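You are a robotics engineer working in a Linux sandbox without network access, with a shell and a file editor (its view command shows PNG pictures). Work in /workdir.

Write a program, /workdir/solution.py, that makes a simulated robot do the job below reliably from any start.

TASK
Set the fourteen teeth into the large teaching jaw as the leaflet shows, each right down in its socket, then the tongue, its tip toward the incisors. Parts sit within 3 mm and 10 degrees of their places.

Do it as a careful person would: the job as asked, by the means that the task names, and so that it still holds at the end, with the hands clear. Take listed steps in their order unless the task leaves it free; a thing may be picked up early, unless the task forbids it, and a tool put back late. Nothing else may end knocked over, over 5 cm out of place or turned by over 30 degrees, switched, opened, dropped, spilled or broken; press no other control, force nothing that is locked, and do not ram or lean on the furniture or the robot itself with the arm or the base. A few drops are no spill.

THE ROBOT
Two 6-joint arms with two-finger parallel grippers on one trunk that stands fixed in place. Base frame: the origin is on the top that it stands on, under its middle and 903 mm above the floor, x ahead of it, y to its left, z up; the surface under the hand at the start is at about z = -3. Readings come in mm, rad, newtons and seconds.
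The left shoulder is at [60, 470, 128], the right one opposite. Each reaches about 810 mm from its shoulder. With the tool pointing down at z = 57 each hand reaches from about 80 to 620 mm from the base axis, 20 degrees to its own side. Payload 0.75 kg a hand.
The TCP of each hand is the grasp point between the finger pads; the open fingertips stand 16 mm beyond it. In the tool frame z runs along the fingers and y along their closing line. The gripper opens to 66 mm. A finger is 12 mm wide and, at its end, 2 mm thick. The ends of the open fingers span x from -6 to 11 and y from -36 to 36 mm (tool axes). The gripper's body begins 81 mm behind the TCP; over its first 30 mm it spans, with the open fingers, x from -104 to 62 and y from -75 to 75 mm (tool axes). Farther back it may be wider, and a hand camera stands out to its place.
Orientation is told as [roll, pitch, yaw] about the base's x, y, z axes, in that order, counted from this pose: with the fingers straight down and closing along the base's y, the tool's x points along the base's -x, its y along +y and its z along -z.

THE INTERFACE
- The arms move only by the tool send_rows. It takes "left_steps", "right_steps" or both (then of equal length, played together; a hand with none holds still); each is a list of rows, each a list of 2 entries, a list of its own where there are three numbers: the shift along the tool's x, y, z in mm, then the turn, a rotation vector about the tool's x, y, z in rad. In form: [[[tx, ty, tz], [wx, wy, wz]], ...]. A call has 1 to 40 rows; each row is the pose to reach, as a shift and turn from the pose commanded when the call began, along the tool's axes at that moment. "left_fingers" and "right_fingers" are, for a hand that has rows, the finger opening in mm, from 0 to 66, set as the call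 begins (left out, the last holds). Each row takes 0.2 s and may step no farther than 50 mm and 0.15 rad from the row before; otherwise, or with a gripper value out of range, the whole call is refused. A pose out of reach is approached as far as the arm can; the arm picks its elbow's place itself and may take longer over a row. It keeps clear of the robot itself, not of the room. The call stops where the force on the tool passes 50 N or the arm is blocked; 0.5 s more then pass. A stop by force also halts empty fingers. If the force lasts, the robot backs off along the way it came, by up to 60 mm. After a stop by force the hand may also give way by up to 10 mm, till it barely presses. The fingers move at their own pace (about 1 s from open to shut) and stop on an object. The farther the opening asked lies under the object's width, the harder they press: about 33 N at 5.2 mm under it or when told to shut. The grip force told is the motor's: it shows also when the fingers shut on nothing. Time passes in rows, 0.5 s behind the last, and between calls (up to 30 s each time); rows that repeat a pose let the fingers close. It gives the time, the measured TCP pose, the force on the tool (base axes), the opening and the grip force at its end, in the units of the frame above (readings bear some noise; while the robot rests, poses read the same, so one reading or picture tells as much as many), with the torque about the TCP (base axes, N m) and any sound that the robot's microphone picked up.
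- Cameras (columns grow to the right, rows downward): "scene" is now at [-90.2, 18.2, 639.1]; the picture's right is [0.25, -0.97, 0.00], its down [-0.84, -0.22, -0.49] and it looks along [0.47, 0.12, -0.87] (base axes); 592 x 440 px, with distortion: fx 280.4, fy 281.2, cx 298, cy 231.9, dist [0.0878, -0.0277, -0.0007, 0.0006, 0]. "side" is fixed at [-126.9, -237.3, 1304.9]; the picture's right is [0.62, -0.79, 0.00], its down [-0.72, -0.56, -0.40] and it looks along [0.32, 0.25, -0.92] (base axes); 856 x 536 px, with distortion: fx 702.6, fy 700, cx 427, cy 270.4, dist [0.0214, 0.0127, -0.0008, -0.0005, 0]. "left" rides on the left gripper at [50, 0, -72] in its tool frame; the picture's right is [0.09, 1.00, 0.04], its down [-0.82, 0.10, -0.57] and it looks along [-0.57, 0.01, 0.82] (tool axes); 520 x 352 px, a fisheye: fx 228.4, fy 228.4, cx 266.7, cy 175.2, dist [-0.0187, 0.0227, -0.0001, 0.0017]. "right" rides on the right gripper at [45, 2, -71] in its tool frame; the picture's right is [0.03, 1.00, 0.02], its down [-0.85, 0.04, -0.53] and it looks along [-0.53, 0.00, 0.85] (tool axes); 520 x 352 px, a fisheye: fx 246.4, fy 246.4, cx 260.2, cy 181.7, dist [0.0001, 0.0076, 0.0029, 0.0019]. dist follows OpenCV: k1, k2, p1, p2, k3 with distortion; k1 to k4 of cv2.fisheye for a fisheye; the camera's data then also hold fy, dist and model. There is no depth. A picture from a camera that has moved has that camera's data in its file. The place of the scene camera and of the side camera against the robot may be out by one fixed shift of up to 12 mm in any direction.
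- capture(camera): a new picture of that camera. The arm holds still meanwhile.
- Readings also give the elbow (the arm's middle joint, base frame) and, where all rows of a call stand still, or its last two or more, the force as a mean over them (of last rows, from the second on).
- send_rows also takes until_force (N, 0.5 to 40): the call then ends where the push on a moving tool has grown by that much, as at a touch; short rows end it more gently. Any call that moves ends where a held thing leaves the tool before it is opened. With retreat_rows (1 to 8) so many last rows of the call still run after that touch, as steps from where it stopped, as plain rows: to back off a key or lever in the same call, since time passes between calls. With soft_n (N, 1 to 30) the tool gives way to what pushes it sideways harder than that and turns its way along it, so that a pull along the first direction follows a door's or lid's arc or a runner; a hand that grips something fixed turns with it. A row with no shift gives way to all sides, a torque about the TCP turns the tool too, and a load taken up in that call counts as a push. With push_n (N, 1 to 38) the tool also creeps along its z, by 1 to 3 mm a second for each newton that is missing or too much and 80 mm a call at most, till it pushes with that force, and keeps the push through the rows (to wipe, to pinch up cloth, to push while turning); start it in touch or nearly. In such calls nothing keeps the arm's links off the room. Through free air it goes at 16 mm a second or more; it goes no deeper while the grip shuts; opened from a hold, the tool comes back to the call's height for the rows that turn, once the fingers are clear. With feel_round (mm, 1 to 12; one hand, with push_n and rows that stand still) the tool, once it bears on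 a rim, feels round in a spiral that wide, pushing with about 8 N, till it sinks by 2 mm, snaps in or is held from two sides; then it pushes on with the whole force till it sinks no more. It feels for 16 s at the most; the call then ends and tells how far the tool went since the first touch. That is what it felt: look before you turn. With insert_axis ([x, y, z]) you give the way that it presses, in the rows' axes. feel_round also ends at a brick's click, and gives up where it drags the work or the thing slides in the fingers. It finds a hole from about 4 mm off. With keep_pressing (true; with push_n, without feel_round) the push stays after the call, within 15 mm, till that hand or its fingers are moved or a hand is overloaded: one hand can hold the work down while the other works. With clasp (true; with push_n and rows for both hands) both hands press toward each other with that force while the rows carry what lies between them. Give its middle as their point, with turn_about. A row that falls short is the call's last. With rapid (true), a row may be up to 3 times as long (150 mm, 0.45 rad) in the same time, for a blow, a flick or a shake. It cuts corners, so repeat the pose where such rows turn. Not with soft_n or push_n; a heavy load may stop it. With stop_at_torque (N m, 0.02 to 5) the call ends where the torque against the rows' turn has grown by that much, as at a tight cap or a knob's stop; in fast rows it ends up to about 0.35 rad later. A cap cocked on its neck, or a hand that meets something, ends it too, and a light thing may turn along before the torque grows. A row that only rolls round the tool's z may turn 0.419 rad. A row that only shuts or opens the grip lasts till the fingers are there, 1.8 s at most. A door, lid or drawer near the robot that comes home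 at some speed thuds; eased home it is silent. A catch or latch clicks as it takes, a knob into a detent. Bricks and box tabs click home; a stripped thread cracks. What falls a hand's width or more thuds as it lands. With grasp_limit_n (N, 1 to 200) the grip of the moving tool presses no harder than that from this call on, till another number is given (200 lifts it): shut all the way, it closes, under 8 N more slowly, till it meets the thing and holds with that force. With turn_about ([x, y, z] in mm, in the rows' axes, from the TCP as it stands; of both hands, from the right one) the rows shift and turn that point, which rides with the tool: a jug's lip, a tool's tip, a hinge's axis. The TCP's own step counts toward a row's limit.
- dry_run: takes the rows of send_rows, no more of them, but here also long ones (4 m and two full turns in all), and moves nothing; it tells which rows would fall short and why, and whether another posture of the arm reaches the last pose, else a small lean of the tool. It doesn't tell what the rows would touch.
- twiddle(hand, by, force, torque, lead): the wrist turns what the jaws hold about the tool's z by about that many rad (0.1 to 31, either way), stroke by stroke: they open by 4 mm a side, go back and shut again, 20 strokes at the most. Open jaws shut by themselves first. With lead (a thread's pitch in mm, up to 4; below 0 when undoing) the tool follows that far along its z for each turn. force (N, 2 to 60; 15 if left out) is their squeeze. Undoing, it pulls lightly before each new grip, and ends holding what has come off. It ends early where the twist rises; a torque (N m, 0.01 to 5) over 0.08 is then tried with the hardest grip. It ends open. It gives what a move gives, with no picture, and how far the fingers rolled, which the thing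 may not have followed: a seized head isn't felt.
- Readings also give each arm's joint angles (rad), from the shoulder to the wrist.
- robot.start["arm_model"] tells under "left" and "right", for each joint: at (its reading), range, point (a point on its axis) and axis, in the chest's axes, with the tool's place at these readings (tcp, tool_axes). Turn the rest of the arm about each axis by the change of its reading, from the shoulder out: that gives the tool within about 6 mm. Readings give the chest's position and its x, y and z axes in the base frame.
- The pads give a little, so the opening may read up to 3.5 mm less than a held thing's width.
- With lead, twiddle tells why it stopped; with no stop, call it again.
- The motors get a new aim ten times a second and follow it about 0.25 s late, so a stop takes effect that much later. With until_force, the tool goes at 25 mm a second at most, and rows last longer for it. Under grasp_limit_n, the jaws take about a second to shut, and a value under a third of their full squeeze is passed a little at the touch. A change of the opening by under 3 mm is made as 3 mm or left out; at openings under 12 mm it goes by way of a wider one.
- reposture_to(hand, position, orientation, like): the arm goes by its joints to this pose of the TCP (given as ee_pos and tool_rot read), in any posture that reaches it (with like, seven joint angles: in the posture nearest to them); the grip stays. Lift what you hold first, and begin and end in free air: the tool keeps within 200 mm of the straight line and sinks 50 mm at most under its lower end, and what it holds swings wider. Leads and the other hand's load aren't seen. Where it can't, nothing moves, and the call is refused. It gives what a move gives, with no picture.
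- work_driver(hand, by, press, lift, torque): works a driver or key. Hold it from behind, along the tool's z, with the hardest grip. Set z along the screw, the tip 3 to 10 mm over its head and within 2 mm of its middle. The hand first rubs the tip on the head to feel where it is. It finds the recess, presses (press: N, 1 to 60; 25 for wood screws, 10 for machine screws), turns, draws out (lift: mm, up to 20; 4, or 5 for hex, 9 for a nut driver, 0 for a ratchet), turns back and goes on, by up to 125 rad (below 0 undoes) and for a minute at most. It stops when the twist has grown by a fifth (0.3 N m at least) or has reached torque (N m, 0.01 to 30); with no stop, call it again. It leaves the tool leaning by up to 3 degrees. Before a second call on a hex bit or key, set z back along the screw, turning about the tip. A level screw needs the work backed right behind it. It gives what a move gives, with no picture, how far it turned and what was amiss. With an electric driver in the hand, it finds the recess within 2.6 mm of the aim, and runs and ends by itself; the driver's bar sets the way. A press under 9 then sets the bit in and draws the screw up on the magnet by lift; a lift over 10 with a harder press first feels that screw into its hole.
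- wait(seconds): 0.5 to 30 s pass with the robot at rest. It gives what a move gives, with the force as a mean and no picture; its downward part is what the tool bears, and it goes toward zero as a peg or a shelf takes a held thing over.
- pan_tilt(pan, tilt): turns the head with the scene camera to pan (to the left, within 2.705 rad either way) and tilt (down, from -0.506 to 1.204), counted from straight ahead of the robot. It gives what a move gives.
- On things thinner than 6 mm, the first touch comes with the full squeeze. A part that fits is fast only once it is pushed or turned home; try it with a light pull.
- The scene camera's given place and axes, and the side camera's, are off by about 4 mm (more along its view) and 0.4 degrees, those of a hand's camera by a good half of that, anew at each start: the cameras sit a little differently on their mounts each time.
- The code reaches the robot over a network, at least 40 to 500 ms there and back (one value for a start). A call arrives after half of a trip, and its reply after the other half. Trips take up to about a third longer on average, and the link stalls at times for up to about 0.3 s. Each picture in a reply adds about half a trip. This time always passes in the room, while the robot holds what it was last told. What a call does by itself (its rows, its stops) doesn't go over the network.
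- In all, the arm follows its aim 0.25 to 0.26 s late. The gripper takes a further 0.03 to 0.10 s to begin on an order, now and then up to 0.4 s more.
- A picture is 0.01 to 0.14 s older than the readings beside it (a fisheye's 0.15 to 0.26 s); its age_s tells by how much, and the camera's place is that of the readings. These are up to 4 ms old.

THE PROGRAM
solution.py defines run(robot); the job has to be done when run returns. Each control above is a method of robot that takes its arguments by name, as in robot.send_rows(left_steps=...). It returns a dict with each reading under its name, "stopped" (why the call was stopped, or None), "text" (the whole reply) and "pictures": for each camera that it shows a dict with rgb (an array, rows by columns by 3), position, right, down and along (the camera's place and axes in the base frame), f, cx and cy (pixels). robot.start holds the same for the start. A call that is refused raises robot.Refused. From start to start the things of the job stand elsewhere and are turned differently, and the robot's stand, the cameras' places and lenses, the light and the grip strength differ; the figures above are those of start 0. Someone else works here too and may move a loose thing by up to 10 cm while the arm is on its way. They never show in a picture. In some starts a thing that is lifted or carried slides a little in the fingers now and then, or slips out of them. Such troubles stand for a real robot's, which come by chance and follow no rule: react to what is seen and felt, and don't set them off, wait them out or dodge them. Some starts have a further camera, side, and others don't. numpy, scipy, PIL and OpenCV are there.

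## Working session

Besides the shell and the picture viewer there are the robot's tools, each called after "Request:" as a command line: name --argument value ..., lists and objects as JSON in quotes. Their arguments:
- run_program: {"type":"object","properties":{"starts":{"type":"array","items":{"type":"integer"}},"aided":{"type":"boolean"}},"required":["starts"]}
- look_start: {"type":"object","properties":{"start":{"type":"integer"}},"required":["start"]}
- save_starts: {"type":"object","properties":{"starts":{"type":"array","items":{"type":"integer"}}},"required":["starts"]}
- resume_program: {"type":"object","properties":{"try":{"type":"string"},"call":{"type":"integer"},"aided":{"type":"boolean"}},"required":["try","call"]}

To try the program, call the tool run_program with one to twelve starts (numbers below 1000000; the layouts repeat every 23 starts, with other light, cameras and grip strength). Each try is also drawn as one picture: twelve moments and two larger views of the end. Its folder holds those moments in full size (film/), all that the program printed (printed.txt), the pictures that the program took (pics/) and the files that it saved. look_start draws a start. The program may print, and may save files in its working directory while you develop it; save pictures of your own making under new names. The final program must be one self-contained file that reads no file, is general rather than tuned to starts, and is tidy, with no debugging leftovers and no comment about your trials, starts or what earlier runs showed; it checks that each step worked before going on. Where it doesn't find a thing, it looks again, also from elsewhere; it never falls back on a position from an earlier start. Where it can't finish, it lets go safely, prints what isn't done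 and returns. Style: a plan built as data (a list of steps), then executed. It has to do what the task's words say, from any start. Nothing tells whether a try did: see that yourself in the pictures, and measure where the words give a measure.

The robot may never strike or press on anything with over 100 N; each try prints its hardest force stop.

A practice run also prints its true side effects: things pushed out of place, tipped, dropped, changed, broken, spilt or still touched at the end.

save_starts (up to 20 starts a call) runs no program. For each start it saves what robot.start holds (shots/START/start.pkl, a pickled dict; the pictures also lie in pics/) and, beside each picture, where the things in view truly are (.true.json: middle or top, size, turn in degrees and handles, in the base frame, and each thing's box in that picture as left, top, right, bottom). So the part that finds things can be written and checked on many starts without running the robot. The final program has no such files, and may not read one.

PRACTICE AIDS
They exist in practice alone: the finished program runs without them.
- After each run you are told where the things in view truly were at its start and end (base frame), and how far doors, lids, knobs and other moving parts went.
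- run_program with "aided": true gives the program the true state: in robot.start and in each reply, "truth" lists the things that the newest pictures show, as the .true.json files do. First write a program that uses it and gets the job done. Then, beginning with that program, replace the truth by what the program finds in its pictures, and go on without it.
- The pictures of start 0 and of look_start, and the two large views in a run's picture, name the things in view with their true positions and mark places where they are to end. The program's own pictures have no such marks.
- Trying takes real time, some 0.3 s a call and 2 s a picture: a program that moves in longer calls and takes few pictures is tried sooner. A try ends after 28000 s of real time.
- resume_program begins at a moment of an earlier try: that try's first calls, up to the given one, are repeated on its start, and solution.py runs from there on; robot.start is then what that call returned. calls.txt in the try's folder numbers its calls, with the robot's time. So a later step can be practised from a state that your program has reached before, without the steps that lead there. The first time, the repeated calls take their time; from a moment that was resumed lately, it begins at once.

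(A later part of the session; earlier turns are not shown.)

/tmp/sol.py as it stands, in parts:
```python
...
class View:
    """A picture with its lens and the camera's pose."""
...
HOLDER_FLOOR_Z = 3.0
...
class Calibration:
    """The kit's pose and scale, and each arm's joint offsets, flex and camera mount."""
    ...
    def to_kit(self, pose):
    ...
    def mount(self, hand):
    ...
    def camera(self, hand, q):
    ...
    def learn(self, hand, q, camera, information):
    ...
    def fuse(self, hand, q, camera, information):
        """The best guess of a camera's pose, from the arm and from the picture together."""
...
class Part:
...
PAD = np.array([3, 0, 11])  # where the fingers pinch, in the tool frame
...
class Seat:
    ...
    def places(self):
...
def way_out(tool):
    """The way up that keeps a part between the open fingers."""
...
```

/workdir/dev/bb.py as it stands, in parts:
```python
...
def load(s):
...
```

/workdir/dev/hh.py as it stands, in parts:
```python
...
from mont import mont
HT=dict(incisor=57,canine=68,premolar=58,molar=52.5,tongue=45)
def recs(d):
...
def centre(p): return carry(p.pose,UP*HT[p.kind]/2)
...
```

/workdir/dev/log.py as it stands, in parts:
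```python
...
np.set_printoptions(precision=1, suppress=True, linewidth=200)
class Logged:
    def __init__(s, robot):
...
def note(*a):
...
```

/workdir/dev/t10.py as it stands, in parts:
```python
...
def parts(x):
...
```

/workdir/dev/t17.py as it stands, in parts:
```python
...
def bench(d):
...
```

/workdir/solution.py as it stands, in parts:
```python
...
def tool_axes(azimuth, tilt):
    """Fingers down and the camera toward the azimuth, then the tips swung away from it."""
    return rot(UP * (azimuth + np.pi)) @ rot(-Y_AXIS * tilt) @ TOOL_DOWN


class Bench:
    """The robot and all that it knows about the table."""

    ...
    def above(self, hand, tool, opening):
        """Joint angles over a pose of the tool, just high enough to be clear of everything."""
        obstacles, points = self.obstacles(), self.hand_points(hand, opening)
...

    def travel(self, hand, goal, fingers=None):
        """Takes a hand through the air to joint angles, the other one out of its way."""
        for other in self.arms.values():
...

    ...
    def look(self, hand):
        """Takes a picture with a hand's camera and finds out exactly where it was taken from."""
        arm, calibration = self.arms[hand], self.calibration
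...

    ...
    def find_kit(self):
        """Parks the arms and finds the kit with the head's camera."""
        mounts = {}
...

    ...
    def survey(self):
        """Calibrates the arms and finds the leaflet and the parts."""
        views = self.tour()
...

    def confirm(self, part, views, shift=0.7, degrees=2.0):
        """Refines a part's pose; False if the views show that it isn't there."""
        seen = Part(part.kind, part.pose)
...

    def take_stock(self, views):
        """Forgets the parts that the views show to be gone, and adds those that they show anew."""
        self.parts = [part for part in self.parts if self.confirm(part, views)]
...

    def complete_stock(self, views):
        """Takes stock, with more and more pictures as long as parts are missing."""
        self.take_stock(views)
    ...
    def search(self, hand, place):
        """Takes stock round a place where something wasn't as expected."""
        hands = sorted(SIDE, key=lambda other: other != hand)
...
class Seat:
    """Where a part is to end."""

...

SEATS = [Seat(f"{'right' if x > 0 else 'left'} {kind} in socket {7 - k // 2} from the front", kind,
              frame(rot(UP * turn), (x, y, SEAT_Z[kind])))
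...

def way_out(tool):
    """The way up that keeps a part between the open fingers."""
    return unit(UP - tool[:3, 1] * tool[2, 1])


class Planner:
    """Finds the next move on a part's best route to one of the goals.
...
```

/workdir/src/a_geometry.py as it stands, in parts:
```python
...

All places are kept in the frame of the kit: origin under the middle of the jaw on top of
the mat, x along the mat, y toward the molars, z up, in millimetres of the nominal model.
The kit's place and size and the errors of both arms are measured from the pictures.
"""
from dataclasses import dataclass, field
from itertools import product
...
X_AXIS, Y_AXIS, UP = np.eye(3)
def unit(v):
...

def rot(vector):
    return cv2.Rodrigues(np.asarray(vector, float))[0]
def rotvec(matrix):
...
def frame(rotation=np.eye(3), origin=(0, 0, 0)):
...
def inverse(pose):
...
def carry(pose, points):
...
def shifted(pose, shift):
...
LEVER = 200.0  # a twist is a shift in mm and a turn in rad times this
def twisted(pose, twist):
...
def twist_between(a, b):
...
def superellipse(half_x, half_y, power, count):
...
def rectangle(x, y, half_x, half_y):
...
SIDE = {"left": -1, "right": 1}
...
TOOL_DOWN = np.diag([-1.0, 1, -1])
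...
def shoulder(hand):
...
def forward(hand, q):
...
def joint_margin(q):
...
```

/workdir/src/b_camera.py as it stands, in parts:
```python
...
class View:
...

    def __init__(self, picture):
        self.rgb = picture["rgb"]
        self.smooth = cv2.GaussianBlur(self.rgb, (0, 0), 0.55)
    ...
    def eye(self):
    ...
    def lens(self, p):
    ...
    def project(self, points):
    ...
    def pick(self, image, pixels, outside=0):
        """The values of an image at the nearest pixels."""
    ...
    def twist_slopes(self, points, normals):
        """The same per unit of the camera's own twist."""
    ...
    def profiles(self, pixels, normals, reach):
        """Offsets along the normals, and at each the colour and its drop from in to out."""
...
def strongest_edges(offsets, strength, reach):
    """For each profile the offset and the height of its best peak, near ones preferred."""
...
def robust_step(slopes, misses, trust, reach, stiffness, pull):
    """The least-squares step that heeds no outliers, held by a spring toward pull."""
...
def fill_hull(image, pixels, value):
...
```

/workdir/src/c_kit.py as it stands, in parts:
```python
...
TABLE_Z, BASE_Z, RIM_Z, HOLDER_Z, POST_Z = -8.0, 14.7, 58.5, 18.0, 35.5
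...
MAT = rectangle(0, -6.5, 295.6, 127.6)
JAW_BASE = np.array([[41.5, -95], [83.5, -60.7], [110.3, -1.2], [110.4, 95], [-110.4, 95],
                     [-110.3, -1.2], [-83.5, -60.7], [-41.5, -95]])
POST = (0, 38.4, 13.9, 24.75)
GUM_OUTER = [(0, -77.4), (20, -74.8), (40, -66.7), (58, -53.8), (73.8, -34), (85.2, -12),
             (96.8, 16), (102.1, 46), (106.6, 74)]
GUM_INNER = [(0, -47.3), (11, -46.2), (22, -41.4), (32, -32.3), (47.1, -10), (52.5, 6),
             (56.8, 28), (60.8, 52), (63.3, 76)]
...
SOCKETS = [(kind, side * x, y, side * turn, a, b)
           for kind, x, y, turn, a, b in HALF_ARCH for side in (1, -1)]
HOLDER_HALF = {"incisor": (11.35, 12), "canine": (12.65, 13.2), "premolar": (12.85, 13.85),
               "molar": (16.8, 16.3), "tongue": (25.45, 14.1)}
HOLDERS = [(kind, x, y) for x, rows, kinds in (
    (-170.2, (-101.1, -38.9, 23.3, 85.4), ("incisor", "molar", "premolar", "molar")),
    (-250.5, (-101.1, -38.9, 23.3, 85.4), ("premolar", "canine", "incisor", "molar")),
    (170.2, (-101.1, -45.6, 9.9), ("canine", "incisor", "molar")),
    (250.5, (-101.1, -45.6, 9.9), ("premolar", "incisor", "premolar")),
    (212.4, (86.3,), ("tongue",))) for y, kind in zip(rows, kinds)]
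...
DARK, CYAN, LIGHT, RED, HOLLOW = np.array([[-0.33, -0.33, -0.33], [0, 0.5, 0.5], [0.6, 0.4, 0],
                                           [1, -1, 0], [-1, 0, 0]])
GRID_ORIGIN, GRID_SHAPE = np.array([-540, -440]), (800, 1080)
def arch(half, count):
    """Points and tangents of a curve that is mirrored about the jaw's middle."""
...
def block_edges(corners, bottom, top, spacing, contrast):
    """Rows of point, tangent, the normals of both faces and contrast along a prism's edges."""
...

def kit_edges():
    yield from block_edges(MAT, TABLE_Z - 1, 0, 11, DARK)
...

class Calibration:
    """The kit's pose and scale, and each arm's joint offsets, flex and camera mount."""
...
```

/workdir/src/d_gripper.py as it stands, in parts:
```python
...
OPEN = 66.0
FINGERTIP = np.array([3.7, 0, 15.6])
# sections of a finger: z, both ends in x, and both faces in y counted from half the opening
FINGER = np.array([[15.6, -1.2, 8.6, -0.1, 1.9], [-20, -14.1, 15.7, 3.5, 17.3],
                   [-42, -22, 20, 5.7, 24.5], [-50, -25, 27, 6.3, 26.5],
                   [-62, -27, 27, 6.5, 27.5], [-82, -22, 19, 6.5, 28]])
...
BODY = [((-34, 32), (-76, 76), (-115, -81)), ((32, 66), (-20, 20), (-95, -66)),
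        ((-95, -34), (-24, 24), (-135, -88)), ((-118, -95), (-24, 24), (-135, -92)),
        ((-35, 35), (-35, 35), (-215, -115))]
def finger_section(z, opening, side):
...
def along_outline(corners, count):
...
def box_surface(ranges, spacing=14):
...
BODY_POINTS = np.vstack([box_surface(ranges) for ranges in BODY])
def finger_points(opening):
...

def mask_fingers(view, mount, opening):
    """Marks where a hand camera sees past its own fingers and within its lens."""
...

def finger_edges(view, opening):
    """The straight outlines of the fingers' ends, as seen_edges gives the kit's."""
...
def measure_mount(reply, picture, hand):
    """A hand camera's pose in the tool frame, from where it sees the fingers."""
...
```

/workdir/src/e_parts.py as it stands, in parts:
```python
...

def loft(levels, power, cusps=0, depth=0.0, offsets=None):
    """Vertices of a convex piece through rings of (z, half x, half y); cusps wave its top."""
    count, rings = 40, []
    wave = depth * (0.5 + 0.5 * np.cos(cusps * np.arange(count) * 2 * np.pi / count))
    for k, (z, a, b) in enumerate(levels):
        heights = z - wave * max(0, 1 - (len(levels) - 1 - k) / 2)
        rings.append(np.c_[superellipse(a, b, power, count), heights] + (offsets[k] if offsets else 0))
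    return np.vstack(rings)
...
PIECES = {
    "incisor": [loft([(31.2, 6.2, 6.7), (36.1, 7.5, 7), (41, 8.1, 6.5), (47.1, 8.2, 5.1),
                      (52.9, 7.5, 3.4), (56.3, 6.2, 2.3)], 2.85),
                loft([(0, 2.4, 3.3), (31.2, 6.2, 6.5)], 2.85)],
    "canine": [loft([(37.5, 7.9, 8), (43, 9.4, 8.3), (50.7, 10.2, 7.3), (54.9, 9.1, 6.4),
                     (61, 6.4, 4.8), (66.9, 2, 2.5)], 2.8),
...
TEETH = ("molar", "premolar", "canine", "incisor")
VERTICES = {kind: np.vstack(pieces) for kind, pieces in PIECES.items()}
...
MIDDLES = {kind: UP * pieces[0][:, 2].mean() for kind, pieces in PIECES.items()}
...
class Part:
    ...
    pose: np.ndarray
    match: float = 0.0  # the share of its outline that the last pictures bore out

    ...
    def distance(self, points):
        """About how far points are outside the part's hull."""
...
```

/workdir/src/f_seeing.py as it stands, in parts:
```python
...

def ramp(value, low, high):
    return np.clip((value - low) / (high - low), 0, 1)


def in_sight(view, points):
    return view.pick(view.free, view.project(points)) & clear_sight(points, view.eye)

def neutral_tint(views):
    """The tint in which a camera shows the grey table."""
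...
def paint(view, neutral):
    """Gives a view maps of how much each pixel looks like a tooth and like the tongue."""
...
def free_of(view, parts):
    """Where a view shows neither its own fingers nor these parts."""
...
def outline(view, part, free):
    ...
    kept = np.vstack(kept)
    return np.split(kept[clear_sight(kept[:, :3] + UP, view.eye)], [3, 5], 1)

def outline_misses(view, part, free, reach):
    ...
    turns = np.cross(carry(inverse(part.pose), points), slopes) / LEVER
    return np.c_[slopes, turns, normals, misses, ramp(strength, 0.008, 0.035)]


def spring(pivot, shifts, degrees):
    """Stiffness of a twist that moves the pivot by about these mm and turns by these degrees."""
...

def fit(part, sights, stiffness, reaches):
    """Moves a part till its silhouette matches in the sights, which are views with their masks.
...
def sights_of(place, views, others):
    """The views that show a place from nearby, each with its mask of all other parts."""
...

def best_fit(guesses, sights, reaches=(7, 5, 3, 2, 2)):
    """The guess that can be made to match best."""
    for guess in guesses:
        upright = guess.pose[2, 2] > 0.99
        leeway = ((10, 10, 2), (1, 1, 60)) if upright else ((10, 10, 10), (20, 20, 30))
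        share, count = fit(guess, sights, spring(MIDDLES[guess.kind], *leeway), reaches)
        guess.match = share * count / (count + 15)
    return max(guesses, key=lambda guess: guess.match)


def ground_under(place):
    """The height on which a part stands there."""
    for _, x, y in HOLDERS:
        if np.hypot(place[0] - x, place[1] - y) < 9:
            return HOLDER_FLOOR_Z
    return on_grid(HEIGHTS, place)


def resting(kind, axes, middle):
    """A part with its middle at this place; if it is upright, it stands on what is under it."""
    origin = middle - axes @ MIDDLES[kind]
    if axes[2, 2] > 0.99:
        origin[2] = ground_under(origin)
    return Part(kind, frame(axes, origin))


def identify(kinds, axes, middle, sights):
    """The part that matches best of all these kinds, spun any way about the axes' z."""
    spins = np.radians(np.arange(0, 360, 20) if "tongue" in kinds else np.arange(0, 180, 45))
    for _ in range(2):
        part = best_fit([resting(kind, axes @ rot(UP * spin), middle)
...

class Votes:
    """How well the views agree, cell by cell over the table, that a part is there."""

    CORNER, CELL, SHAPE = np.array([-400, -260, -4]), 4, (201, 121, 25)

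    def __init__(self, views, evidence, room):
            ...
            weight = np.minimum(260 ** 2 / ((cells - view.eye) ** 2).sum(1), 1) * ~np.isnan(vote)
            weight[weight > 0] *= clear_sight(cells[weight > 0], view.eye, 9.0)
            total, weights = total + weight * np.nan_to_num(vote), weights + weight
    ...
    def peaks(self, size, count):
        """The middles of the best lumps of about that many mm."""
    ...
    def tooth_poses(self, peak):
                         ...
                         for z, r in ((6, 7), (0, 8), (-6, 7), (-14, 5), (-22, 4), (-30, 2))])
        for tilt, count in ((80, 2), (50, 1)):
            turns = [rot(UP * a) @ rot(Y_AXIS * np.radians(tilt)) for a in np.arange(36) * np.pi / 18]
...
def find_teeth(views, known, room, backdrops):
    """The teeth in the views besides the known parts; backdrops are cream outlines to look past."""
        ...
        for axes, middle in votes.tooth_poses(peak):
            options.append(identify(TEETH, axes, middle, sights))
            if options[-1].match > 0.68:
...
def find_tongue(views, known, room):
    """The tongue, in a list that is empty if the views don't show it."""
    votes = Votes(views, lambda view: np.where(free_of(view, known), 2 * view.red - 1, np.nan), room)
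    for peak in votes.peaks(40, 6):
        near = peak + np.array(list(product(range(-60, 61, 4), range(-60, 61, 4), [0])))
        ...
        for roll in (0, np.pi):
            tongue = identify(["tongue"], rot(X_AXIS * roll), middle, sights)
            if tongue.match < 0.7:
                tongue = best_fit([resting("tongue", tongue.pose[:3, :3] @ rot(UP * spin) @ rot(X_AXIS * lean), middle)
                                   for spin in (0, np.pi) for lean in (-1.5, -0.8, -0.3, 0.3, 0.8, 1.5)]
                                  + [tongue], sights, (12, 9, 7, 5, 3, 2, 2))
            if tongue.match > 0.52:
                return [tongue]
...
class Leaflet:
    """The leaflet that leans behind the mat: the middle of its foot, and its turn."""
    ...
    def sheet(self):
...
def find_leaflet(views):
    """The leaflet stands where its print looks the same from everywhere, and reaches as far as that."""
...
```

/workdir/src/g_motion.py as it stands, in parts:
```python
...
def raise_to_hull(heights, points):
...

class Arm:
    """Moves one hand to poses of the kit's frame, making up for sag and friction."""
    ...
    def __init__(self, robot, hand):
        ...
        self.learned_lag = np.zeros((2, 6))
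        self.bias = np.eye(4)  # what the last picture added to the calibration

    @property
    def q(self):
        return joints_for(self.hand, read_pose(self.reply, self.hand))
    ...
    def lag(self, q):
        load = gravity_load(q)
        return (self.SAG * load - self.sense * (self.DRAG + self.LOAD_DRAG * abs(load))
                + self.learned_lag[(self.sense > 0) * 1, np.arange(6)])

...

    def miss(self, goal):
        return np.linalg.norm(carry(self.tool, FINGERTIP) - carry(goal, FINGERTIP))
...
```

```bash
cd /workdir && cp -r src dev/src_012 && python3 - <<'EOF'
import re
def sub(f,a,b,n=1):
    s=open(f).read(); assert a in s,(f,a); open(f,'w').write(s.replace(a,b) if n==0 else s.replace(a,b,n))
def between(f,a,b,new):
    s=open(f).read(); i=s.index(a); j=s.index(b,i) if b else len(s); open(f,'w').write(s[:i]+new+s[j:])

sub('src/a_geometry.py','import dataclass, field','import dataclass')
sub('src/a_geometry.py','origin under the middle of the jaw on top of\nthe mat,','origin on top of the mat where the jaw\nbelongs,')
sub('src/b_camera.py','''    def __init__(self, picture):
        self.rgb = picture["rgb"]''','''    def __init__(self, picture, kit=None):
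        self.rgb, self.kit = picture["rgb"], kit''')

f='src/c_kit.py'
between(f,'def kit_edges():','class Calibration','''def mat_edges():
    yield from block_edges(MAT, TABLE_Z - 1, 0, 11, DARK)
    for kind, x, y in HOLDERS:
        yield from block_edges(rectangle(x, y, *HOLDER_HALF[kind]), 0, HOLDER_Z, 8, CYAN)


def jaw_edges():
    yield from block_edges(JAW_BASE, 0, BASE_Z, 9, LIGHT)
    yield from block_edges(rectangle(*POST), BASE_Z, POST_Z, 8, RED)
    for half, sign in ((GUM_OUTER, 1), (GUM_INNER, -1)):
        for point, (tx, ty) in zip(*arch(half, 48)):
            yield np.r_[point, BASE_Z, tx, ty, 0, sign * ty, -sign * tx, 0.12, -UP, RED]
    for _, x, y, turn, a, b in SOCKETS:
        rim = np.c_[superellipse(a, b, 2.74, 24), np.zeros(24)] @ rot(UP * turn).T + [x, y, RIM_Z]
        for point, tangent in zip(rim[1::2], unit(np.roll(rim[::2], -1, 0) - rim[::2])):
            lean = 0.1 * np.cross(tangent, UP)
            yield np.r_[point, tangent, UP + lean, lean - UP, HOLLOW]


MAT_EDGES, JAW_EDGES = np.array(list(mat_edges())), np.array(list(jaw_edges()))


class Kit:
    """The mat with its holders and the loose jaw on it, as edges and as a grid of heights."""

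    def __init__(self):
        self.jaw_known = True
        self.place_jaw(np.eye(4))

    @property
    def edges(self):
        return np.vstack([MAT_EDGES, self.jaw_edges]) if self.jaw_known else MAT_EDGES

    def place_jaw(self, pose):
        self.jaw = pose
        points, *directions, contrasts = np.split(JAW_EDGES, 5, 1)
        self.jaw_edges = np.hstack([carry(pose, points), *(d @ pose[:3, :3].T for d in directions), contrasts])
        outer, inner = arch(GUM_OUTER, 40)[0], arch(GUM_INNER, 40)[0]
        jaw = [(JAW_BASE, BASE_Z), (rectangle(*POST), POST_Z)]
        jaw += [(np.vstack([outer + (inner - outer) * inset, (inner + (outer - inner) * inset)[::-1]]), z)
                for inset, z in ((0, 30), (0.05, 45), (0.11, 53), (0.17, RIM_Z))]
        layers = [(MAT, 0)] + [(rectangle(x, y, *HOLDER_HALF[kind]), HOLDER_Z) for kind, x, y in HOLDERS]
        layers += [(corners @ pose[:2, :2].T + pose[:2, 3], z) for corners, z in jaw]
        self.heights = np.full(GRID_SHAPE, TABLE_Z, np.float32)
        for corners, z in layers:
            cv2.fillPoly(self.heights, [np.round((corners - GRID_ORIGIN) * 16).astype(np.int32)], z, shift=4)
        self.cores = cv2.erode(self.heights, np.ones((3, 3)))


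def on_grid(grid, points):
    cell = np.rint(points[..., :2] - GRID_ORIGIN).astype(int)
    return grid[cell[..., 1].clip(0, grid.shape[0] - 1), cell[..., 0].clip(0, grid.shape[1] - 1)]


def clear_sight(view, points, step=3.0):
    """Which points the kit doesn't hide from a view."""
    path = points[:, None] + unit(view.eye - points)[:, None] * np.arange(step, 110, step)[:, None]
    return (on_grid(view.kit.cores, path) < path[..., 2] + 0.5).all(1)


def seen_edges(view, edges, free):
    """Those of the edges that are in plain sight: points, pixels, outward normals and contrasts."""
    points, tangents, face_a, face_b, contrasts = np.split(edges, 5, 1)
    sight = unit(view.eye - points)
    a, b = (sight * face_a).sum(1), (sight * face_b).sum(1)
    pixels = view.project(points)
    seen = (a * b < 0) & (np.maximum(a, b) > 0.08) & view.pick(free, pixels)
    seen[seen] = clear_sight(view, points[seen])
    points, pixels = points[seen], pixels[seen]
    normals = unit(view.project(points + tangents[seen] / 2) - pixels)[:, ::-1] * [1, -1]
    outward = view.project(points + (face_a + face_b)[seen] / 2) - pixels
    return points, pixels, normals * np.sign((outward * normals).sum(1))[:, None], contrasts[seen]


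def edge_misses(view, seen, reach):
    """By how many pixels the picture shows each of the seen edges aside, and how surely."""
    _, pixels, normals, contrasts = seen
    if not len(pixels):
        return np.zeros((2, 0))
    offsets, colour, drop = view.profiles(pixels, normals, reach)
    misses, strength = strongest_edges(offsets, (drop * contrasts[:, None]).sum(-1), reach)
    return misses, ramp(strength / (colour.mean((1, 2)) + 40), 0.015, 0.055)


def edge_scorer(view, seen, blur):
    """Some of the seen edge points, and a function that rates sets of pixels as their images."""
    points, _, normals, contrasts = (column[::len(seen[0]) // 250 + 1] for column in seen)
    image = cv2.GaussianBlur(np.log(view.rgb + np.float32(40)), (0, 0), blur)
    gradient = np.stack([cv2.Sobel(image, -1, 1, 0), cv2.Sobel(image, -1, 0, 1)], -1) / 8
    kinds, kind_of = np.unique(contrasts, axis=0, return_inverse=True)
    gradient = np.einsum("hwcd,kc->khwd", gradient, kinds)
    gradient *= view.free[..., None] / (np.linalg.norm(gradient, axis=-1, keepdims=True) + 0.02)

    def score(pixels):
        col, row = np.moveaxis(np.rint(pixels).astype(int), -1, 0)
        found = gradient[kind_of.ravel(), row.clip(0, image.shape[0] - 1), col.clip(0, image.shape[1] - 1)]
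        match = -(found * normals).sum(-1)
        return (match * abs(match)).sum(-1) / max(len(points), 1)

    return points, score


def search_plane(view, seen, span, step):
    """The motion over the table that makes the seen edges match best, and how well they then do."""
    points, score = edge_scorer(view, seen, 1.8)
    shifts = np.array(list(product(range(-span, span + 1, step), range(-span, span + 1, step), [0])))
    best = (np.eye(4), -1)
    for turn in np.radians(np.arange(-30, 31, 2)):
        scores = score(view.project(points @ rot(UP * turn).T + shifts[:, None]))
        if scores.max() > best[1]:
            best = (frame(rot(UP * turn), shifts[scores.argmax()]), scores.max())
    return best


def search_turns(view, seen, span):
    """Turns the camera, by up to span degrees, to where the seen edges match best."""
    points, score = edge_scorer(view, seen, 1.6)
    slopes = np.stack([view.twist_slopes(points, axis) for axis in np.eye(2)], 1)
    turns = np.radians(np.arange(-span, span + 0.01, min(1, span / 4))) * LEVER
    twists = np.array(list(product([0], [0], (-span, 0, span), turns, turns, turns[::2])))
    scores = score(view.project(points) + np.einsum("nij,hj->hni", slopes, twists))
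    view.pose = twisted(view.pose, twists[scores.argmax()])


def align(view, edges, reaches, stiffness=np.eye(6) * 0.01):
    """Moves the camera till the edges match; gives the information and the share matched."""
    start = view.pose
    for reach in reaches:
        points, _, normals, _ = seen = edges()
        if len(points) < 25:
            return np.zeros((6, 6)), 0.0
        misses, trust = edge_misses(view, seen, reach)
        step, information, misses = robust_step(
            view.twist_slopes(points, normals), misses, trust, reach,
            stiffness, twist_between(view.pose, start))
        view.pose = twisted(view.pose, step)
    return information / 0.5 ** 2, np.mean(trust * (abs(misses) < 0.7))


def fit_jaw(kit, sights):
    """Slides the jaw till its edges match in the sights, which are views with their masks."""
    for reach in (8, 5, 3, 2, 2):
        rows = []
        for view, free in sights:
            points, _, normals, _ = seen = seen_edges(view, kit.jaw_edges, free)
            slopes = view.slopes(points, normals)
            rows.append(np.column_stack([slopes[:, :2], np.cross(points, slopes)[:, 2] / LEVER,
                                         *edge_misses(view, seen, reach)]))
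        rows = np.vstack(rows)
        step, _, misses = robust_step(rows[:, :3], rows[:, 3], rows[:, 4], reach, np.eye(3) / 100, np.zeros(3))
        kit.place_jaw(frame(rot(UP * step[2] / LEVER), (*step[:2], 0)) @ kit.jaw)
    return rows[:, 4] @ (abs(misses) < 0.9) / max(len(rows), 1)


''')
sub('src/a_geometry.py','def rot(vector):','''def ramp(value, low, high):
    return np.clip((value - low) / (high - low), 0, 1)


def rot(vector):''')

f='src/d_gripper.py'
between(f,'def mask_fingers','def finger_edges','''def mask_hand(view, tool, opening, boxes=()):
    """Strikes from a view what the fingers and these boxes of a tool in its camera's frame hide."""
    covered = np.zeros(view.free.shape, np.uint8)
    hulls = [box_surface(ranges) for ranges in boxes]
    for side in (1, -1):
        rings = [along_outline(finger_section(z, opening, side), 4) for z in np.r_[15.6, -2, FINGER[1:, 0]]]
        hulls += [np.vstack(pair) for pair in zip(rings, rings[1:])]
    for points in hulls:
        fill_hull(covered, view.lens(carry(tool, points)), 1)
    rows, cols = np.indices(covered.shape)
    covered[np.hypot(cols - view.centre[0], rows - view.centre[1]) > 245] = 1
    covered[:2], covered[-2:] = 1, 1
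    view.free &= cv2.dilate(covered, cv2.getStructuringElement(cv2.MORPH_ELLIPSE, (5, 5))) == 0


''')

f='src/f_seeing.py'
between(f,'def ramp(','def in_sight','')
sub(f,'clear_sight(points, view.eye)','clear_sight(view, points)')
sub(f,'clear_sight(kept[:, :3] + UP, view.eye)','clear_sight(view, kept[:, :3] + UP)')
sub(f,'clear_sight(cells[weight > 0], view.eye, 9.0)','clear_sight(view, cells[weight > 0], 9.0)')
sub(f,'''    return np.c_[slopes, turns, normals, misses, ramp(strength, 0.008, 0.035)]''','''    grain = np.hypot(0.87, 0.5 * np.linalg.norm(slopes, axis=1).mean())  # close up, the model's faults show
    return np.c_[slopes / grain, turns / grain, normals, misses / grain, ramp(strength, 0.008, 0.035)]''')
between(f,'def spring(','def fit(','''def spring(pivot, shifts, degrees, axes=np.eye(3)):
    """Stiffness of a twist that moves the pivot by about these mm and degrees along the axes."""
    motion = np.eye(6)
    motion[:3, 3:] = np.cross(np.eye(3), pivot).T / LEVER
    motion = block_diag(axes.T, axes.T) @ motion
    spread = np.r_[np.broadcast_to(shifts, 3), np.radians(np.broadcast_to(degrees, 3)) * LEVER]
    return motion.T @ np.diag(spread ** -2.0) @ motion


''')
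EOF
cat > dev/ed.py <<'EOF'
def sub(f,a,b,n=1):
    s=open(f).read(); assert a in s,(f,a); open(f,'w').write(s.replace(a,b) if n==0 else s.replace(a,b,n))
def between(f,a,b,new):
    s=open(f).read(); i=s.index(a); j=s.index(b,i) if b else len(s); open(f,'w').write(s[:i]+new+s[j:])
EOF
cat > dev/t27.py <<'EOF'
from hh import *
kit=Kit()
for d in sys.argv[1:]:
    R=recs(d); out=[]
    for x in R:
        v=x['view']; v.kit=kit; P=x['parts']+([Part(x['held'][0],x['tool']@x['held'][1])] if x['held'] else []); free=free_of(v,P); row=[]
        for off in (0,2,4,10,40):
            kit.place_jaw(frame(origin=(off*.6,off*.8,0)))
            m,t=edge_misses(v,seen_edges(v,kit.jaw_edges,free),2); row.append(np.mean(t*(abs(m)<1)) if len(m)>=50 else np.nan)
        out.append(row+[v.share])
    print(d); print(np.nanpercentile(np.array(out)*100,(0,2,10,50,90,98,100),axis=0).T)
EOF
OMP_NUM_THREADS=1 python3 dev/t27.py runs/012_start{0,8,14,15}
```

```text
runs/012_start0
[[66.4 70.2 74.7 85.9 95.1 97.8 98.3]
 [ 3.3  6.2 14.  33.1 59.6 77.5 83. ]
 [ 4.6  5.2  7.9 17.4 30.7 46.9 53. ]
 [ 0.   1.3  2.4  6.  13.8 23.2 27.6]
 [ 0.1  0.6  1.8  3.9  8.7 14.8 34.2]
 [ 0.   0.  71.2 81.2 89.5 93.4 99.1]]
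runs/012_start8
[[61.8 69.7 79.3 88.3 96.2 98.  99. ]
 [11.  12.1 16.8 36.2 62.6 79.  79.8]
 [ 2.2  5.7  7.8 17.8 33.4 45.9 51.8]
 [ 1.2  1.8  2.9  5.6 15.3 21.1 31.7]
 [ 0.6  1.1  2.1  4.9 11.2 13.9 20.4]
 [ 0.  57.4 70.6 82.9 90.5 93.8 95.7]]
runs/012_start14
[[ 54.   65.2  75.9  87.6  95.6  97.8  98.3]
 [  7.9   8.1  12.6  35.7  54.5  77.2  80.2]
 [  1.6   3.1   6.9  14.8  33.6  42.6  54.5]
 [  0.1   0.5   2.1   6.2  13.6  18.2  20.6]
 [  0.    0.3   1.9   4.5   9.2  14.2  15.2]
 [  0.   49.1  67.9  81.3  89.8  94.7 100. ]]
runs/012_start15
[[64.3 78.  83.2 90.  97.3 98.6 99. ]
 [ 4.2  8.4 20.6 44.7 77.7 88.3 91.8]
 [ 0.9  4.4  9.9 20.  41.6 51.7 63.1]
 [ 2.   2.1  4.1  8.  22.7 26.1 26.9]
 [ 0.1  1.   2.   5.3  9.7 12.9 16.6]
 [49.  54.7 67.8 83.  92.4 95.3 98.7]]
```

```bash
cd /workdir && python3 - <<'EOF'
import sys; sys.path.insert(0,'dev'); from ed import *
f='src/f_seeing.py'
between(f,'def best_fit(','class Votes','''def best_fit(guesses, sights, reaches=(7, 5, 3, 2, 2)):
    """The guess that can be made to match best."""
    for guess in guesses:
        stands = guess.pose[2, 2] > 0.99 and guess.pose[2, 3] < BASE_Z + 1
        leeway = ((10, 10, 2), (1, 1, 60)) if stands else ((10, 10, 10), (20, 20, 30))
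        share, count = fit(guess, sights, spring(MIDDLES[guess.kind], *leeway), reaches)
        guess.match = share * count / (count + 15)
    return max(guesses, key=lambda guess: guess.match)


def resting(kind, axes, middle, kit):
    """A part with its middle at this place; if it is upright, it stands on what is under it."""
    origin = middle - axes @ MIDDLES[kind]
    ground = on_grid(kit.heights, origin)
    if axes[2, 2] > 0.99 and ground <= HOLDER_Z:
        origin[2] = HOLDER_FLOOR_Z if ground == HOLDER_Z else ground
    return Part(kind, frame(axes, origin))


def identify(kinds, axes, middle, sights, kit):
    """The part that matches best of all these kinds, spun any way about the axes' z."""
    spins = np.radians(np.arange(0, 360, 20) if "tongue" in kinds else np.arange(0, 180, 45))
    for _ in range(2):
        part = best_fit([resting(kind, axes @ rot(UP * spin), middle, kit)
                         for kind in kinds for spin in spins], sights)
        axes, middle = part.pose[:3, :3], part.middle
    return part


''')
sub(f,"np.array([-400, -260, -4]), 4, (201, 121, 25)","np.array([-460, -320, -4]), 4, (231, 141, 28)")
sub(f,"((80, 2), (50, 1)):","((80, 2), (50, 1), (115, 1), (180, 1)):")
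sub(f,"identify(TEETH, axes, middle, sights)","identify(TEETH, axes, middle, sights, views[0].kit)")
sub(f,'''    for peak in votes.peaks(40, 6):''','''    kit = views[0].kit
    for peak in votes.peaks(40, 6):''')
sub(f,'rot(X_AXIS * roll), middle, sights)','rot(X_AXIS * roll), middle, sights, kit)')
between(f,'                tongue = best_fit([resting','            if tongue.match > 0.52','''                leanings = [tongue.pose[:3, :3] @ rot(UP * spin) @ rot(axis * lean) for spin in (0, np.pi)
                            for axis in (X_AXIS, Y_AXIS) for lean in (-1.5, -0.8, -0.3, 0.3, 0.8, 1.5)]
                tongue = best_fit([tongue] + [resting("tongue", axes, middle, kit) for axes in leanings],
                                  sights, (12, 9, 7, 5, 3, 2, 2))
''')

f='src/g_motion.py'
sub(f,'''        self.bias = np.eye(4)  # what the last picture added to the calibration
''','''        self.bias = np.eye(4)  # what the last picture added to the calibration
        self.load = None  # the part that it holds
        self.in_hand = np.eye(4)  # that part's pose in the tool frame
''')
sub(f,'''        return (self.SAG * load - self.sense * (self.DRAG + self.LOAD_DRAG * abs(load))
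                + self.learned_lag[(self.sense > 0) * 1, np.arange(6)])''','''        backward, onward = self.learned_lag
        drag = self.DRAG + self.LOAD_DRAG * abs(load) + (backward - onward) / 2
        return self.SAG * load + (backward + onward) / 2 - self.sense * drag''')
between(f,'    def miss(self',None,'''    def miss(self, goal, point=FINGERTIP):
        return np.linalg.norm(carry(self.tool, point) - carry(goal, point))

    def settle(self, goal, tolerance, point=FINGERTIP):
        """Corrects the tool's pose till a point of it is close enough to the goal's."""
        for _ in range(7):
            if self.miss(goal, point) <= tolerance or not self.glide(goal):
                break
        return self.miss(goal, point)

    def set_fingers(self, opening, **options):
        """Moving fingers shake the joints loose, so first the arm stops pulling against their friction."""
        self.sense = np.zeros(6)
        self.send([forward(self.hand, self.q - self.lag(self.q))])
        return self.send([self.aim] * 4, opening, **options)

    def back_out(self, height=40):
        self.glide(shifted(self.tool, way_out(self.tool) * height), 8)

    def still_holds(self):
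        if self.load and self.reply.get("stopped"):
            self.reply = self.robot.wait(seconds=1.5)
        if self.opening < 2.5:
            self.load = None
        return self.load is not None

    def tool_for(self, pose, height=0.0):
        """The tool's pose that has the held part so high over this pose."""
        return shifted(pose, UP * height) @ inverse(self.in_hand)


''')
sub(f,'class Arm:','''def way_out(tool):
    """The way up that keeps a part between the open fingers."""
    return unit(UP - tool[:3, 1] * tool[2, 1])


class Arm:''')
sub('src/d_gripper.py','# sections of a finger','PAD = np.array([3.0, 0, 11])  # where the fingers pinch\n# sections of a finger')
sub('src/d_gripper.py','import','import',1) if False else None
EOF
cat > src/h_bench.py <<'EOF'
# ------------------------------------------------------------------------ the workbench

# the two scrub tops beside the mat: x range and height
CLOTHS = [((325, 540), 38.0), ((-540, -365), 75.0), ((-540, -430), 145.0)]
# target x and y, azimuth and elevation of the camera in degrees, and distance, for the right hand
SURVEY = [(60, -10, -60, 70, 310), (50, -130, -10, 62, 270), (210, -110, -100, 58, 270),
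          (230, -30, -10, 54, 280), (220, -60, 80, 75, 280), (240, 20, 170, 72, 280),
          (210, 100, -90, 72, 270), (40, 120, 0, 64, 270)]
OUTSKIRTS = [(80, -260, 20, 65, 290), (200, -250, 120, 65, 290), (360, -160, 150, 62, 290),
             (400, 0, 200, 62, 290), (380, 140, -110, 68, 290), (150, 150, -40, 80, 250),
             (0, 20, 30, 80, 240)]
ROUND_THE_JAW = [(0, -40, -70, 50, 210), (50, 10, -10, 55, 210), (0, -20, 50, 68, 210)]
SIGHT_TILT = 18.0  # between the tool's z and the clearest line of sight of its camera
SEAT_Z = {"incisor": 27.7, "canine": 20.8, "premolar": 25.2, "molar": 28.7, "tongue": 17.7}


def tool_axes(azimuth, tilt):
    """Fingers down and the camera toward the azimuth, then the tips swung away from it."""
    return rot(UP * (azimuth + np.pi)) @ rot(-Y_AXIS * tilt) @ TOOL_DOWN


@dataclass(eq=False)
class Seat:
    """Where a part is to end."""

    name: str
    kind: str
    in_jaw: np.ndarray

    def poses(self, kit):
        spins = (0,) if self.kind == "tongue" else (0, np.pi)
        return [kit.jaw @ self.in_jaw @ frame(rot(UP * spin)) for spin in spins]

    def holds(self, part, kit):
        return part.kind == self.kind and any(
            np.linalg.norm(part.middle - carry(pose, MIDDLES[part.kind])) < 2.4
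            and np.linalg.norm(rotvec(pose[:3, :3].T @ part.pose[:3, :3])) < np.radians(8)
            for pose in self.poses(kit))


SEATS = [Seat(f"{'right' if x > 0 else 'left'} {kind} in socket {7 - k // 2} from the front", kind,
              frame(rot(UP * turn), (x, y, SEAT_Z[kind])))
         for k, (kind, x, y, turn, _, _) in enumerate(SOCKETS)]
SEATS.append(Seat("tongue", "tongue", frame(rot(-UP * np.pi / 2), (*POST[:2], SEAT_Z["tongue"]))))


class Bench:
    """The robot and all that it knows about the table."""

    def __init__(self, robot):
        self.robot = robot
        self.arms = {hand: Arm(robot, hand) for hand in SIDE}
        self.calibration = None
        self.kit = Kit()
        self.leaflet = Leaflet()
        self.parts = []
        self.findable = len(SEATS)  # how many parts are worth looking for
        self.neutral = {}  # for a hand, the table's tint in its camera
        self.solid = self.room = self.kit.heights

    def open_seats(self, kinds=tuple(PIECES)):
        return [seat for seat in SEATS
                if seat.kind in kinds and not any(seat.holds(part, self.kit) for part in self.parts)]

    def loose_parts(self):
        return [part for part in self.parts if not any(seat.holds(part, self.kit) for seat in SEATS)]

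    def besides(self, *parts):
        return [other for other in self.parts if other not in parts]

    def map_room(self):
        """Maps the heights of the kit, the leaflet and the robot's feet, and of these with the cloths."""
        y, x = np.indices(GRID_SHAPE) + GRID_ORIGIN[::-1, None, None]
        self.solid, sheet = self.kit.heights.copy(), self.leaflet.sheet()
        raise_to_hull(self.solid, np.vstack([sheet, sheet * [1, 1, 0] + [0, 30, 2 * TABLE_Z]]))
        for foot, radius, top in ((np.zeros(3), 55, 700), (shoulder("left"), 95, 160),
                                  (shoulder("right"), 95, 160)):
            centre = self.calibration.to_kit(frame(origin=foot))[:2, 3]
            self.solid[np.hypot(x - centre[0], y - centre[1]) < radius] = top
        cloths = np.full_like(self.solid, TABLE_Z)
        for (low, high), top in CLOTHS:
            cloths[(x >= low) & (x <= high) & (y > -170) & (y < 190)] = top
        for part in self.parts:  # where a part is seen, the cloth is under it
            beyond = (np.hypot(x - part.middle[0], y - part.middle[1]) - 35).clip(0)
            np.minimum(cloths, part.middle[2] - 12 + beyond, out=cloths, casting="unsafe")
        self.room = np.maximum(self.solid, cloths)

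    def obstacles(self, without=None):
        return Obstacles(self.room, self.besides(without, *(arm.load for arm in self.arms.values())))

    def hand_points(self, arm, opening):
        points = np.vstack([finger_points(opening), BODY_POINTS]) / self.calibration.scale
        return np.vstack([points, carry(arm.in_hand, VERTICES[arm.load.kind][::3])]) if arm.load else points

    def above(self, arm, tool, opening):
        """Joint angles over a pose of the tool, just high enough to be clear of everything."""
        obstacles, points = self.obstacles(), self.hand_points(arm, opening)
        q = self.calibration.joints(arm.hand, tool)
        for _ in range(15):
            if obstacles.clearance(carry(self.calibration.tool(arm.hand, q), points)) < 12:
                q[1] -= 0.015
        return q

    def travel(self, arm, goal, fingers=None):
        """Takes a hand through the air to joint angles, the other one out of its way."""
        for other in self.arms.values():
            if other is not arm and abs(other.q - Arm.PARKED).max() > 0.2:
                self.fly(other, Arm.PARKED)
        return self.fly(arm, goal, fingers)

    def fly(self, arm, goal, fingers=None):
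        arm.anchor()
        arm.bias = np.eye(4)
        obstacles = self.obstacles()
        points = self.hand_points(arm, max(arm.opening, fingers or 0))

        def tightness(path):
            return sum((18 - obstacles.clearance(carry(self.calibration.tool(arm.hand, q), points))) ** 2
                       for q in np.vstack([path, (path[1:] + path[:-1]) / 2]))

        raised = [np.array([0, -lift, 0, 0, 0, 0]) for lift in (0, 0.08, 0.16, 0.28, 0.45)]
        return arm.follow(min((arm.sweep([arm.q + lift, goal + lift, goal]) for lift in raised), key=tightness),
                          fingers)

    def look(self, arm):
        """Takes a picture with a hand's camera and finds out exactly where it was taken from."""
        hand, calibration, kit = arm.hand, self.calibration, self.kit
        view = View(self.robot.capture(camera=hand)["pictures"][hand], kit)
        view.pose = calibration.camera(hand, arm.q)
        mask_hand(view, inverse(calibration.mounts[hand]), arm.opening)
        for holder in filter(lambda holder: holder.load, self.arms.values()):
            holder.load.pose = holder.tool @ holder.in_hand
            if holder is not arm:
                tool = inverse(view.pose) @ holder.tool
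                mask_hand(view, frame(tool[:3, :3], tool[:3, 3] * calibration.scale), holder.opening, BODY)
        free = free_of(view, self.parts)
        doubt = calibration.doubt(hand, arm.q)
        if doubt > 0.8:
            search_turns(view, seen_edges(view, kit.edges, free), min(8.0, 2 * doubt))
        information, share = align(view, lambda: seen_edges(view, kit.edges, free),
                                   (8, 5, 3, 2, 2) if doubt > 0.8 else (4, 2, 2))
        if share > 0.45:
            calibration.learn(hand, arm.q, view.pose, information)
        view.hand, view.q, view.measured = hand, arm.q, (view.pose, information * (share > 0.45))
        view.pose = calibration.fuse(hand, arm.q, *view.measured)
        arm.bias = view.pose @ inverse(calibration.camera(hand, arm.q))
        if hand in self.neutral:
            paint(view, self.neutral[hand])
            misses, trust = edge_misses(view, seen_edges(view, kit.jaw_edges, free), 2)
            if len(misses) >= 50 and np.mean(trust * (abs(misses) < 1)) < 0.45:
                note("jaw moved?", share, np.mean(trust * (abs(misses) < 1)), len(misses))
                kit.jaw_known = False
        return view

    def vantage(self, arms, target, azimuth, elevation, distance):
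        """An arm and its joint angles for a look at the target, as nearly as asked as can be."""
        obstacles = self.obstacles()
        changes = product(range(-180, 180, 15), (0, -8, 8, -16, 16, -24, -32), (0, 40))
        for turn, rise, back in sorted(changes, key=lambda c: abs(c[0]) / 3 + abs(c[1]) + c[2] / 2):
            axes = tool_axes(np.radians(azimuth + turn), np.radians(90 - SIGHT_TILT - elevation - rise))
            eye = target - (distance + back) * axes @ rot(-Y_AXIS * np.radians(SIGHT_TILT))[:, 2]
            for arm in arms:
                tool = frame(axes, eye - axes @ self.calibration.mount(arm.hand)[:3, 3])
                q = self.calibration.joints(arm.hand, tool)
                if joint_margin(q) > 0.03 and obstacles.clearance(carry(tool, self.hand_points(arm, OPEN))) >= 18:
                    return arm, q
        return None, None

    def look_at(self, arms, target, azimuths, elevation, distance):
        """Views of a target from these directions, as far as one of the arms gets there."""
        views = []
        for azimuth in azimuths:
            arm, q = self.vantage(arms, np.asarray(target, float), azimuth, elevation, distance)
            if arm:
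                self.travel(arm, q, None if arm.load else OPEN)
                views.append(self.look(arm))
        return views

    def tour(self, stops, turn=0, origin=frame(origin=25 * UP)):
        """Views from the stops and from their mirror images; turn shifts their directions."""
        return [view for hand in ("right", "left") for x, y, azimuth, elevation, distance in stops
                for view in self.look_at([self.arms[hand]], carry(origin, (SIDE[hand] * x, y, 0)),
                                         [90 + SIDE[hand] * (azimuth - 90) + turn], elevation, distance)]

    def find_kit(self):
        """Parks the arms and finds the kit with the head's camera."""
        mounts = {}
        for hand, arm in self.arms.items():
            mounts[hand] = measure_mount(self.robot.start, self.robot.start["pictures"][hand], hand)
            arm.anchor()
            arm.follow(arm.sweep([arm.q + [0, -0.2, 0, 0, 0, 0], Arm.PARKED]), OPEN)
        ahead = frame(rot(-UP * np.pi / 2), (350, 0, 0))
        for pan, tilt in ((0, 1.0), (0.25, 0.9), (-0.25, 0.9)):
            self.robot.pan_tilt(pan=pan, tilt=tilt)
            view = View(self.robot.capture(camera="scene")["pictures"]["scene"], self.kit)
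            view.pose = inverse(ahead) @ view.pose
            motion, match = search_plane(view, seen_edges(view, self.kit.edges, view.free), 210, 7)
            if match > 0.17:
                self.calibration = Calibration(ahead @ motion, mounts)
                for arm in self.arms.values():
                    arm.calibration = self.calibration
                self.map_room()
                return True
        return False

    def find_jaw(self, arms):
        """Measures the jaw's place against the mat; gives the motion that it has made."""
        kit, before = self.kit, self.kit.jaw
        kit.jaw_known = False
        riders = self.besides(*self.loose_parts())
        views = self.look_at(arms, carry(before, 30 * UP), (-140, -40), 75, 320)
        best = (0.4, before)
        for searched in [None] + views:
            kit.place_jaw(before)
            if searched:
                kit.place_jaw(search_plane(searched, seen_edges(searched, kit.jaw_edges, free_of(searched, riders)),
                                           111, 3)[0] @ before)
            moved = [Part(part.kind, kit.jaw @ inverse(before) @ part.pose) for part in riders]
            match = fit_jaw(kit, [(view, free_of(view, moved + self.besides(*riders))) for view in views])
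            note("jaw", match, kit.jaw)
            best = max(best, (match, kit.jaw), key=lambda option: option[0])
            if match > 0.65:
                break
        kit.place_jaw(best[1])
        kit.jaw_known, motion = True, kit.jaw @ inverse(before)
        for part in riders:
            part.pose = motion @ part.pose
        self.map_room()
        return motion

    def survey(self):
        """Calibrates the arms and finds the leaflet and the parts."""
        views = self.tour(SURVEY)
        for hand in SIDE:
            self.neutral[hand] = neutral_tint([view for view in views if view.hand == hand])
        for view in views:
            view.pose = self.calibration.fuse(view.hand, view.q, *view.measured)
            paint(view, self.neutral[view.hand])
        self.leaflet = find_leaflet(views)
        self.map_room()
        self.complete_stock(views)
        return bool(self.parts)

    def confirm(self, part, views, shifts=(1.5, 1.5, 0.4), degrees=2.0):
        """Refines a part's pose; False if the views show that it isn't there."""
        seen = Part(part.kind, part.pose)
        sights = sights_of(part.middle, views, self.besides(part))
        share, count = fit(seen, sights, spring(MIDDLES[part.kind], shifts, degrees, part.pose[:3, :3].T),
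                           (7, 5, 3, 2, 2))
        moved = np.linalg.norm(seen.middle - part.middle)
        note("confirm", part.kind, len(sights), share, count, moved)
        if share > 0.4 and moved < 3.5 or share > 0.62 and count > 30:
            part.pose = seen.pose
            return True
        return count < 20

    def take_stock(self, views):
        """Forgets the parts that the views show to be gone, and adds those that they show anew."""
        self.parts = [part for part in self.parts if self.confirm(part, views)]
        for seat in self.open_seats() if len(self.parts) < len(SEATS) else ():
            part = Part(seat.kind, seat.poses(self.kit)[0])
            if all(other.distance(part.middle) > 2 for other in self.parts):
                share, count = fit(part, sights_of(part.middle, views, self.parts),
                                   spring(MIDDLES[part.kind], 0.5, 2), (3, 2, 2))
                self.parts += [part] * (share > 0.55 and count > 30)
        if not any(part.kind == "tongue" for part in self.parts):
            self.parts += find_tongue(views, self.parts, self.solid)
        if sum(part.kind in TEETH for part in self.parts) < len(SOCKETS):
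            jaw_base = carry(self.kit.jaw, [[*corner * 1.02, z] for corner in JAW_BASE for z in (0, BASE_Z)])
            self.parts += find_teeth(views, self.parts, self.solid, [self.leaflet.sheet(), jaw_base])
        self.map_room()
        note("stock", len(views), len(self.parts), *self.parts)

    def complete_stock(self, views):
        """Takes stock, with more and more pictures as long as parts are missing."""
        if not self.kit.jaw_known:
            self.find_jaw(self.arms.values())
        self.take_stock(views)
        for stops, turn in ((SURVEY, 40), (OUTSKIRTS, 0), (SURVEY, -70)):
            if len(self.parts) < self.findable:
                views = views + self.tour(stops, turn)
                self.take_stock(views)
        self.findable = len(self.parts)

    def search(self, arm, place):
        """Takes stock round a place where something wasn't as expected."""
        arms = sorted(self.arms.values(), key=lambda other: other is not arm)
        self.complete_stock(self.look_at(arms, (*place[:2], 25), (-90, -10, 90, 190), 60, 240))


EOF
cat > src/i_planner.py <<'EOF'
# ---------------------------------------------------------------------- choosing a move

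# bare spots of the table where a part can be laid down to be taken anew
SPOTS = np.array([(x, -190) for x in range(-240, 241, 60)])


@dataclass(eq=False)
class Place:
    """A pose in which a part can be left, and how deep it is then sunk into a hole."""

    sort: str  # seat, holder or table
    pose: np.ndarray
    depth: float = 0.0


def seat_places(seats, kit):
    return [Place("seat", pose, (POST_Z if seat.kind == "tongue" else RIM_Z) - pose[2, 3])
            for seat in seats for pose in seat.poses(kit)]


def holder_places(part):
    turns = np.radians(range(0, 360, 180 if part.kind == "tongue" else 90))
    return [Place("holder", frame(rot(UP * turn), (x, y, HOLDER_FLOOR_Z)), HOLDER_Z - HOLDER_FLOOR_Z)
            for kind, x, y in HOLDERS if kind == part.kind for turn in turns]


def table_places(part):
    """A tooth lies there on its lower side. The tongue stands on its peg, or is left to tip onto it."""
    if part.kind == "tongue":
        leanings = [np.eye(3)] if part.pose[2, 2] > -0.3 else [rot(Y_AXIS * lean) for lean in (-1.25, 1.25)]
    else:
        uppers = [unit(np.r_[part.pose[2, :2], 0])] if abs(part.pose[2, 2]) < 0.95 else [
            X_AXIS, -X_AXIS, Y_AXIS, -Y_AXIS]
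        leanings = [rot(np.cross(upper, UP) * np.radians(76 if part.kind == "molar" else 82)) for upper in uppers]
    turned = [rot(UP * turn) @ axes for axes in leanings for turn in np.radians(range(0, 360, 45))]
    return [Place("table", frame(axes, (*(spot - axes[:2, 2] * 30), TABLE_Z + 1.5 - min(VERTICES[part.kind] @ axes[2]))))
            for spot in SPOTS for axes in turned]


@dataclass(eq=False)
class Grip:
    hand: str
    tool: np.ndarray  # in the part's frame
    width: float
    cost: float = 0.0
    square: bool = True  # flat on two sides, so that the part's turn in it is certain
    gap: float = 4.0  # between each finger and the part as the hand comes down


def pinch(kind, axes):
    """The tool's pose with these axes where it pinches a crown, and the width between the pads."""
    crown = PIECES[kind][0] @ axes
    weights = [np.exp((side * crown[:, 1] - (side * crown[:, 1]).max()) / 0.4) for side in (1, -1)]
    touches = np.array([weight @ crown / weight.sum() for weight in weights])
    if kind == "tongue":
        touches += np.outer(-8 - touches @ axes[0], axes[0])
    point = np.r_[touches[:, :2].mean(0), touches[:, 2].max()]
    return frame(axes, axes @ (point - PAD)), np.ptp(crown[:, 1])


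def crown_grips(part):
    if part.kind == "tongue":
        ways = product((0, 180), range(-60, 61, 10), (0, -20, 20, -40, 40))
    else:
        spins = [0, 90, 180, 270]
        if part.pose[2, 2] < 0.95:
            level = np.degrees(np.arctan2(part.pose[2, 1], part.pose[2, 0]))
            spins += [level, level + 180]
        ways = product(spins, range(-120, 121, 10), [0])
    grips = []
    for spin, tilt, lean in ways:
        tool, width = pinch(part.kind, rot(X_AXIS * np.radians(lean)) @ tool_axes(*np.radians([spin, tilt])))
        cost = ((tilt - 8) / 35) ** 2 + (lean / 15) ** 2 + 0.4 * (spin % 180 == 90)
        grips += [Grip(hand, tool, width, min(cost, 2 + cost / 4), spin % 90 == 0) for hand in SIDE]
    return grips


def rough_grips(part):
    """Grips from all sides and anywhere along a part, good only to get it out of a tight spot."""
    rings = [piece.reshape(-1, RING, 3) for piece in PIECES[part.kind]]
    skin = np.vstack([np.linspace(a, b, int(abs(a - b).max() / 2) + 1).reshape(-1, 3)
                      for piece in rings for a, b in zip(piece, piece[1:])])
    length = X_AXIS if part.kind == "tongue" else UP
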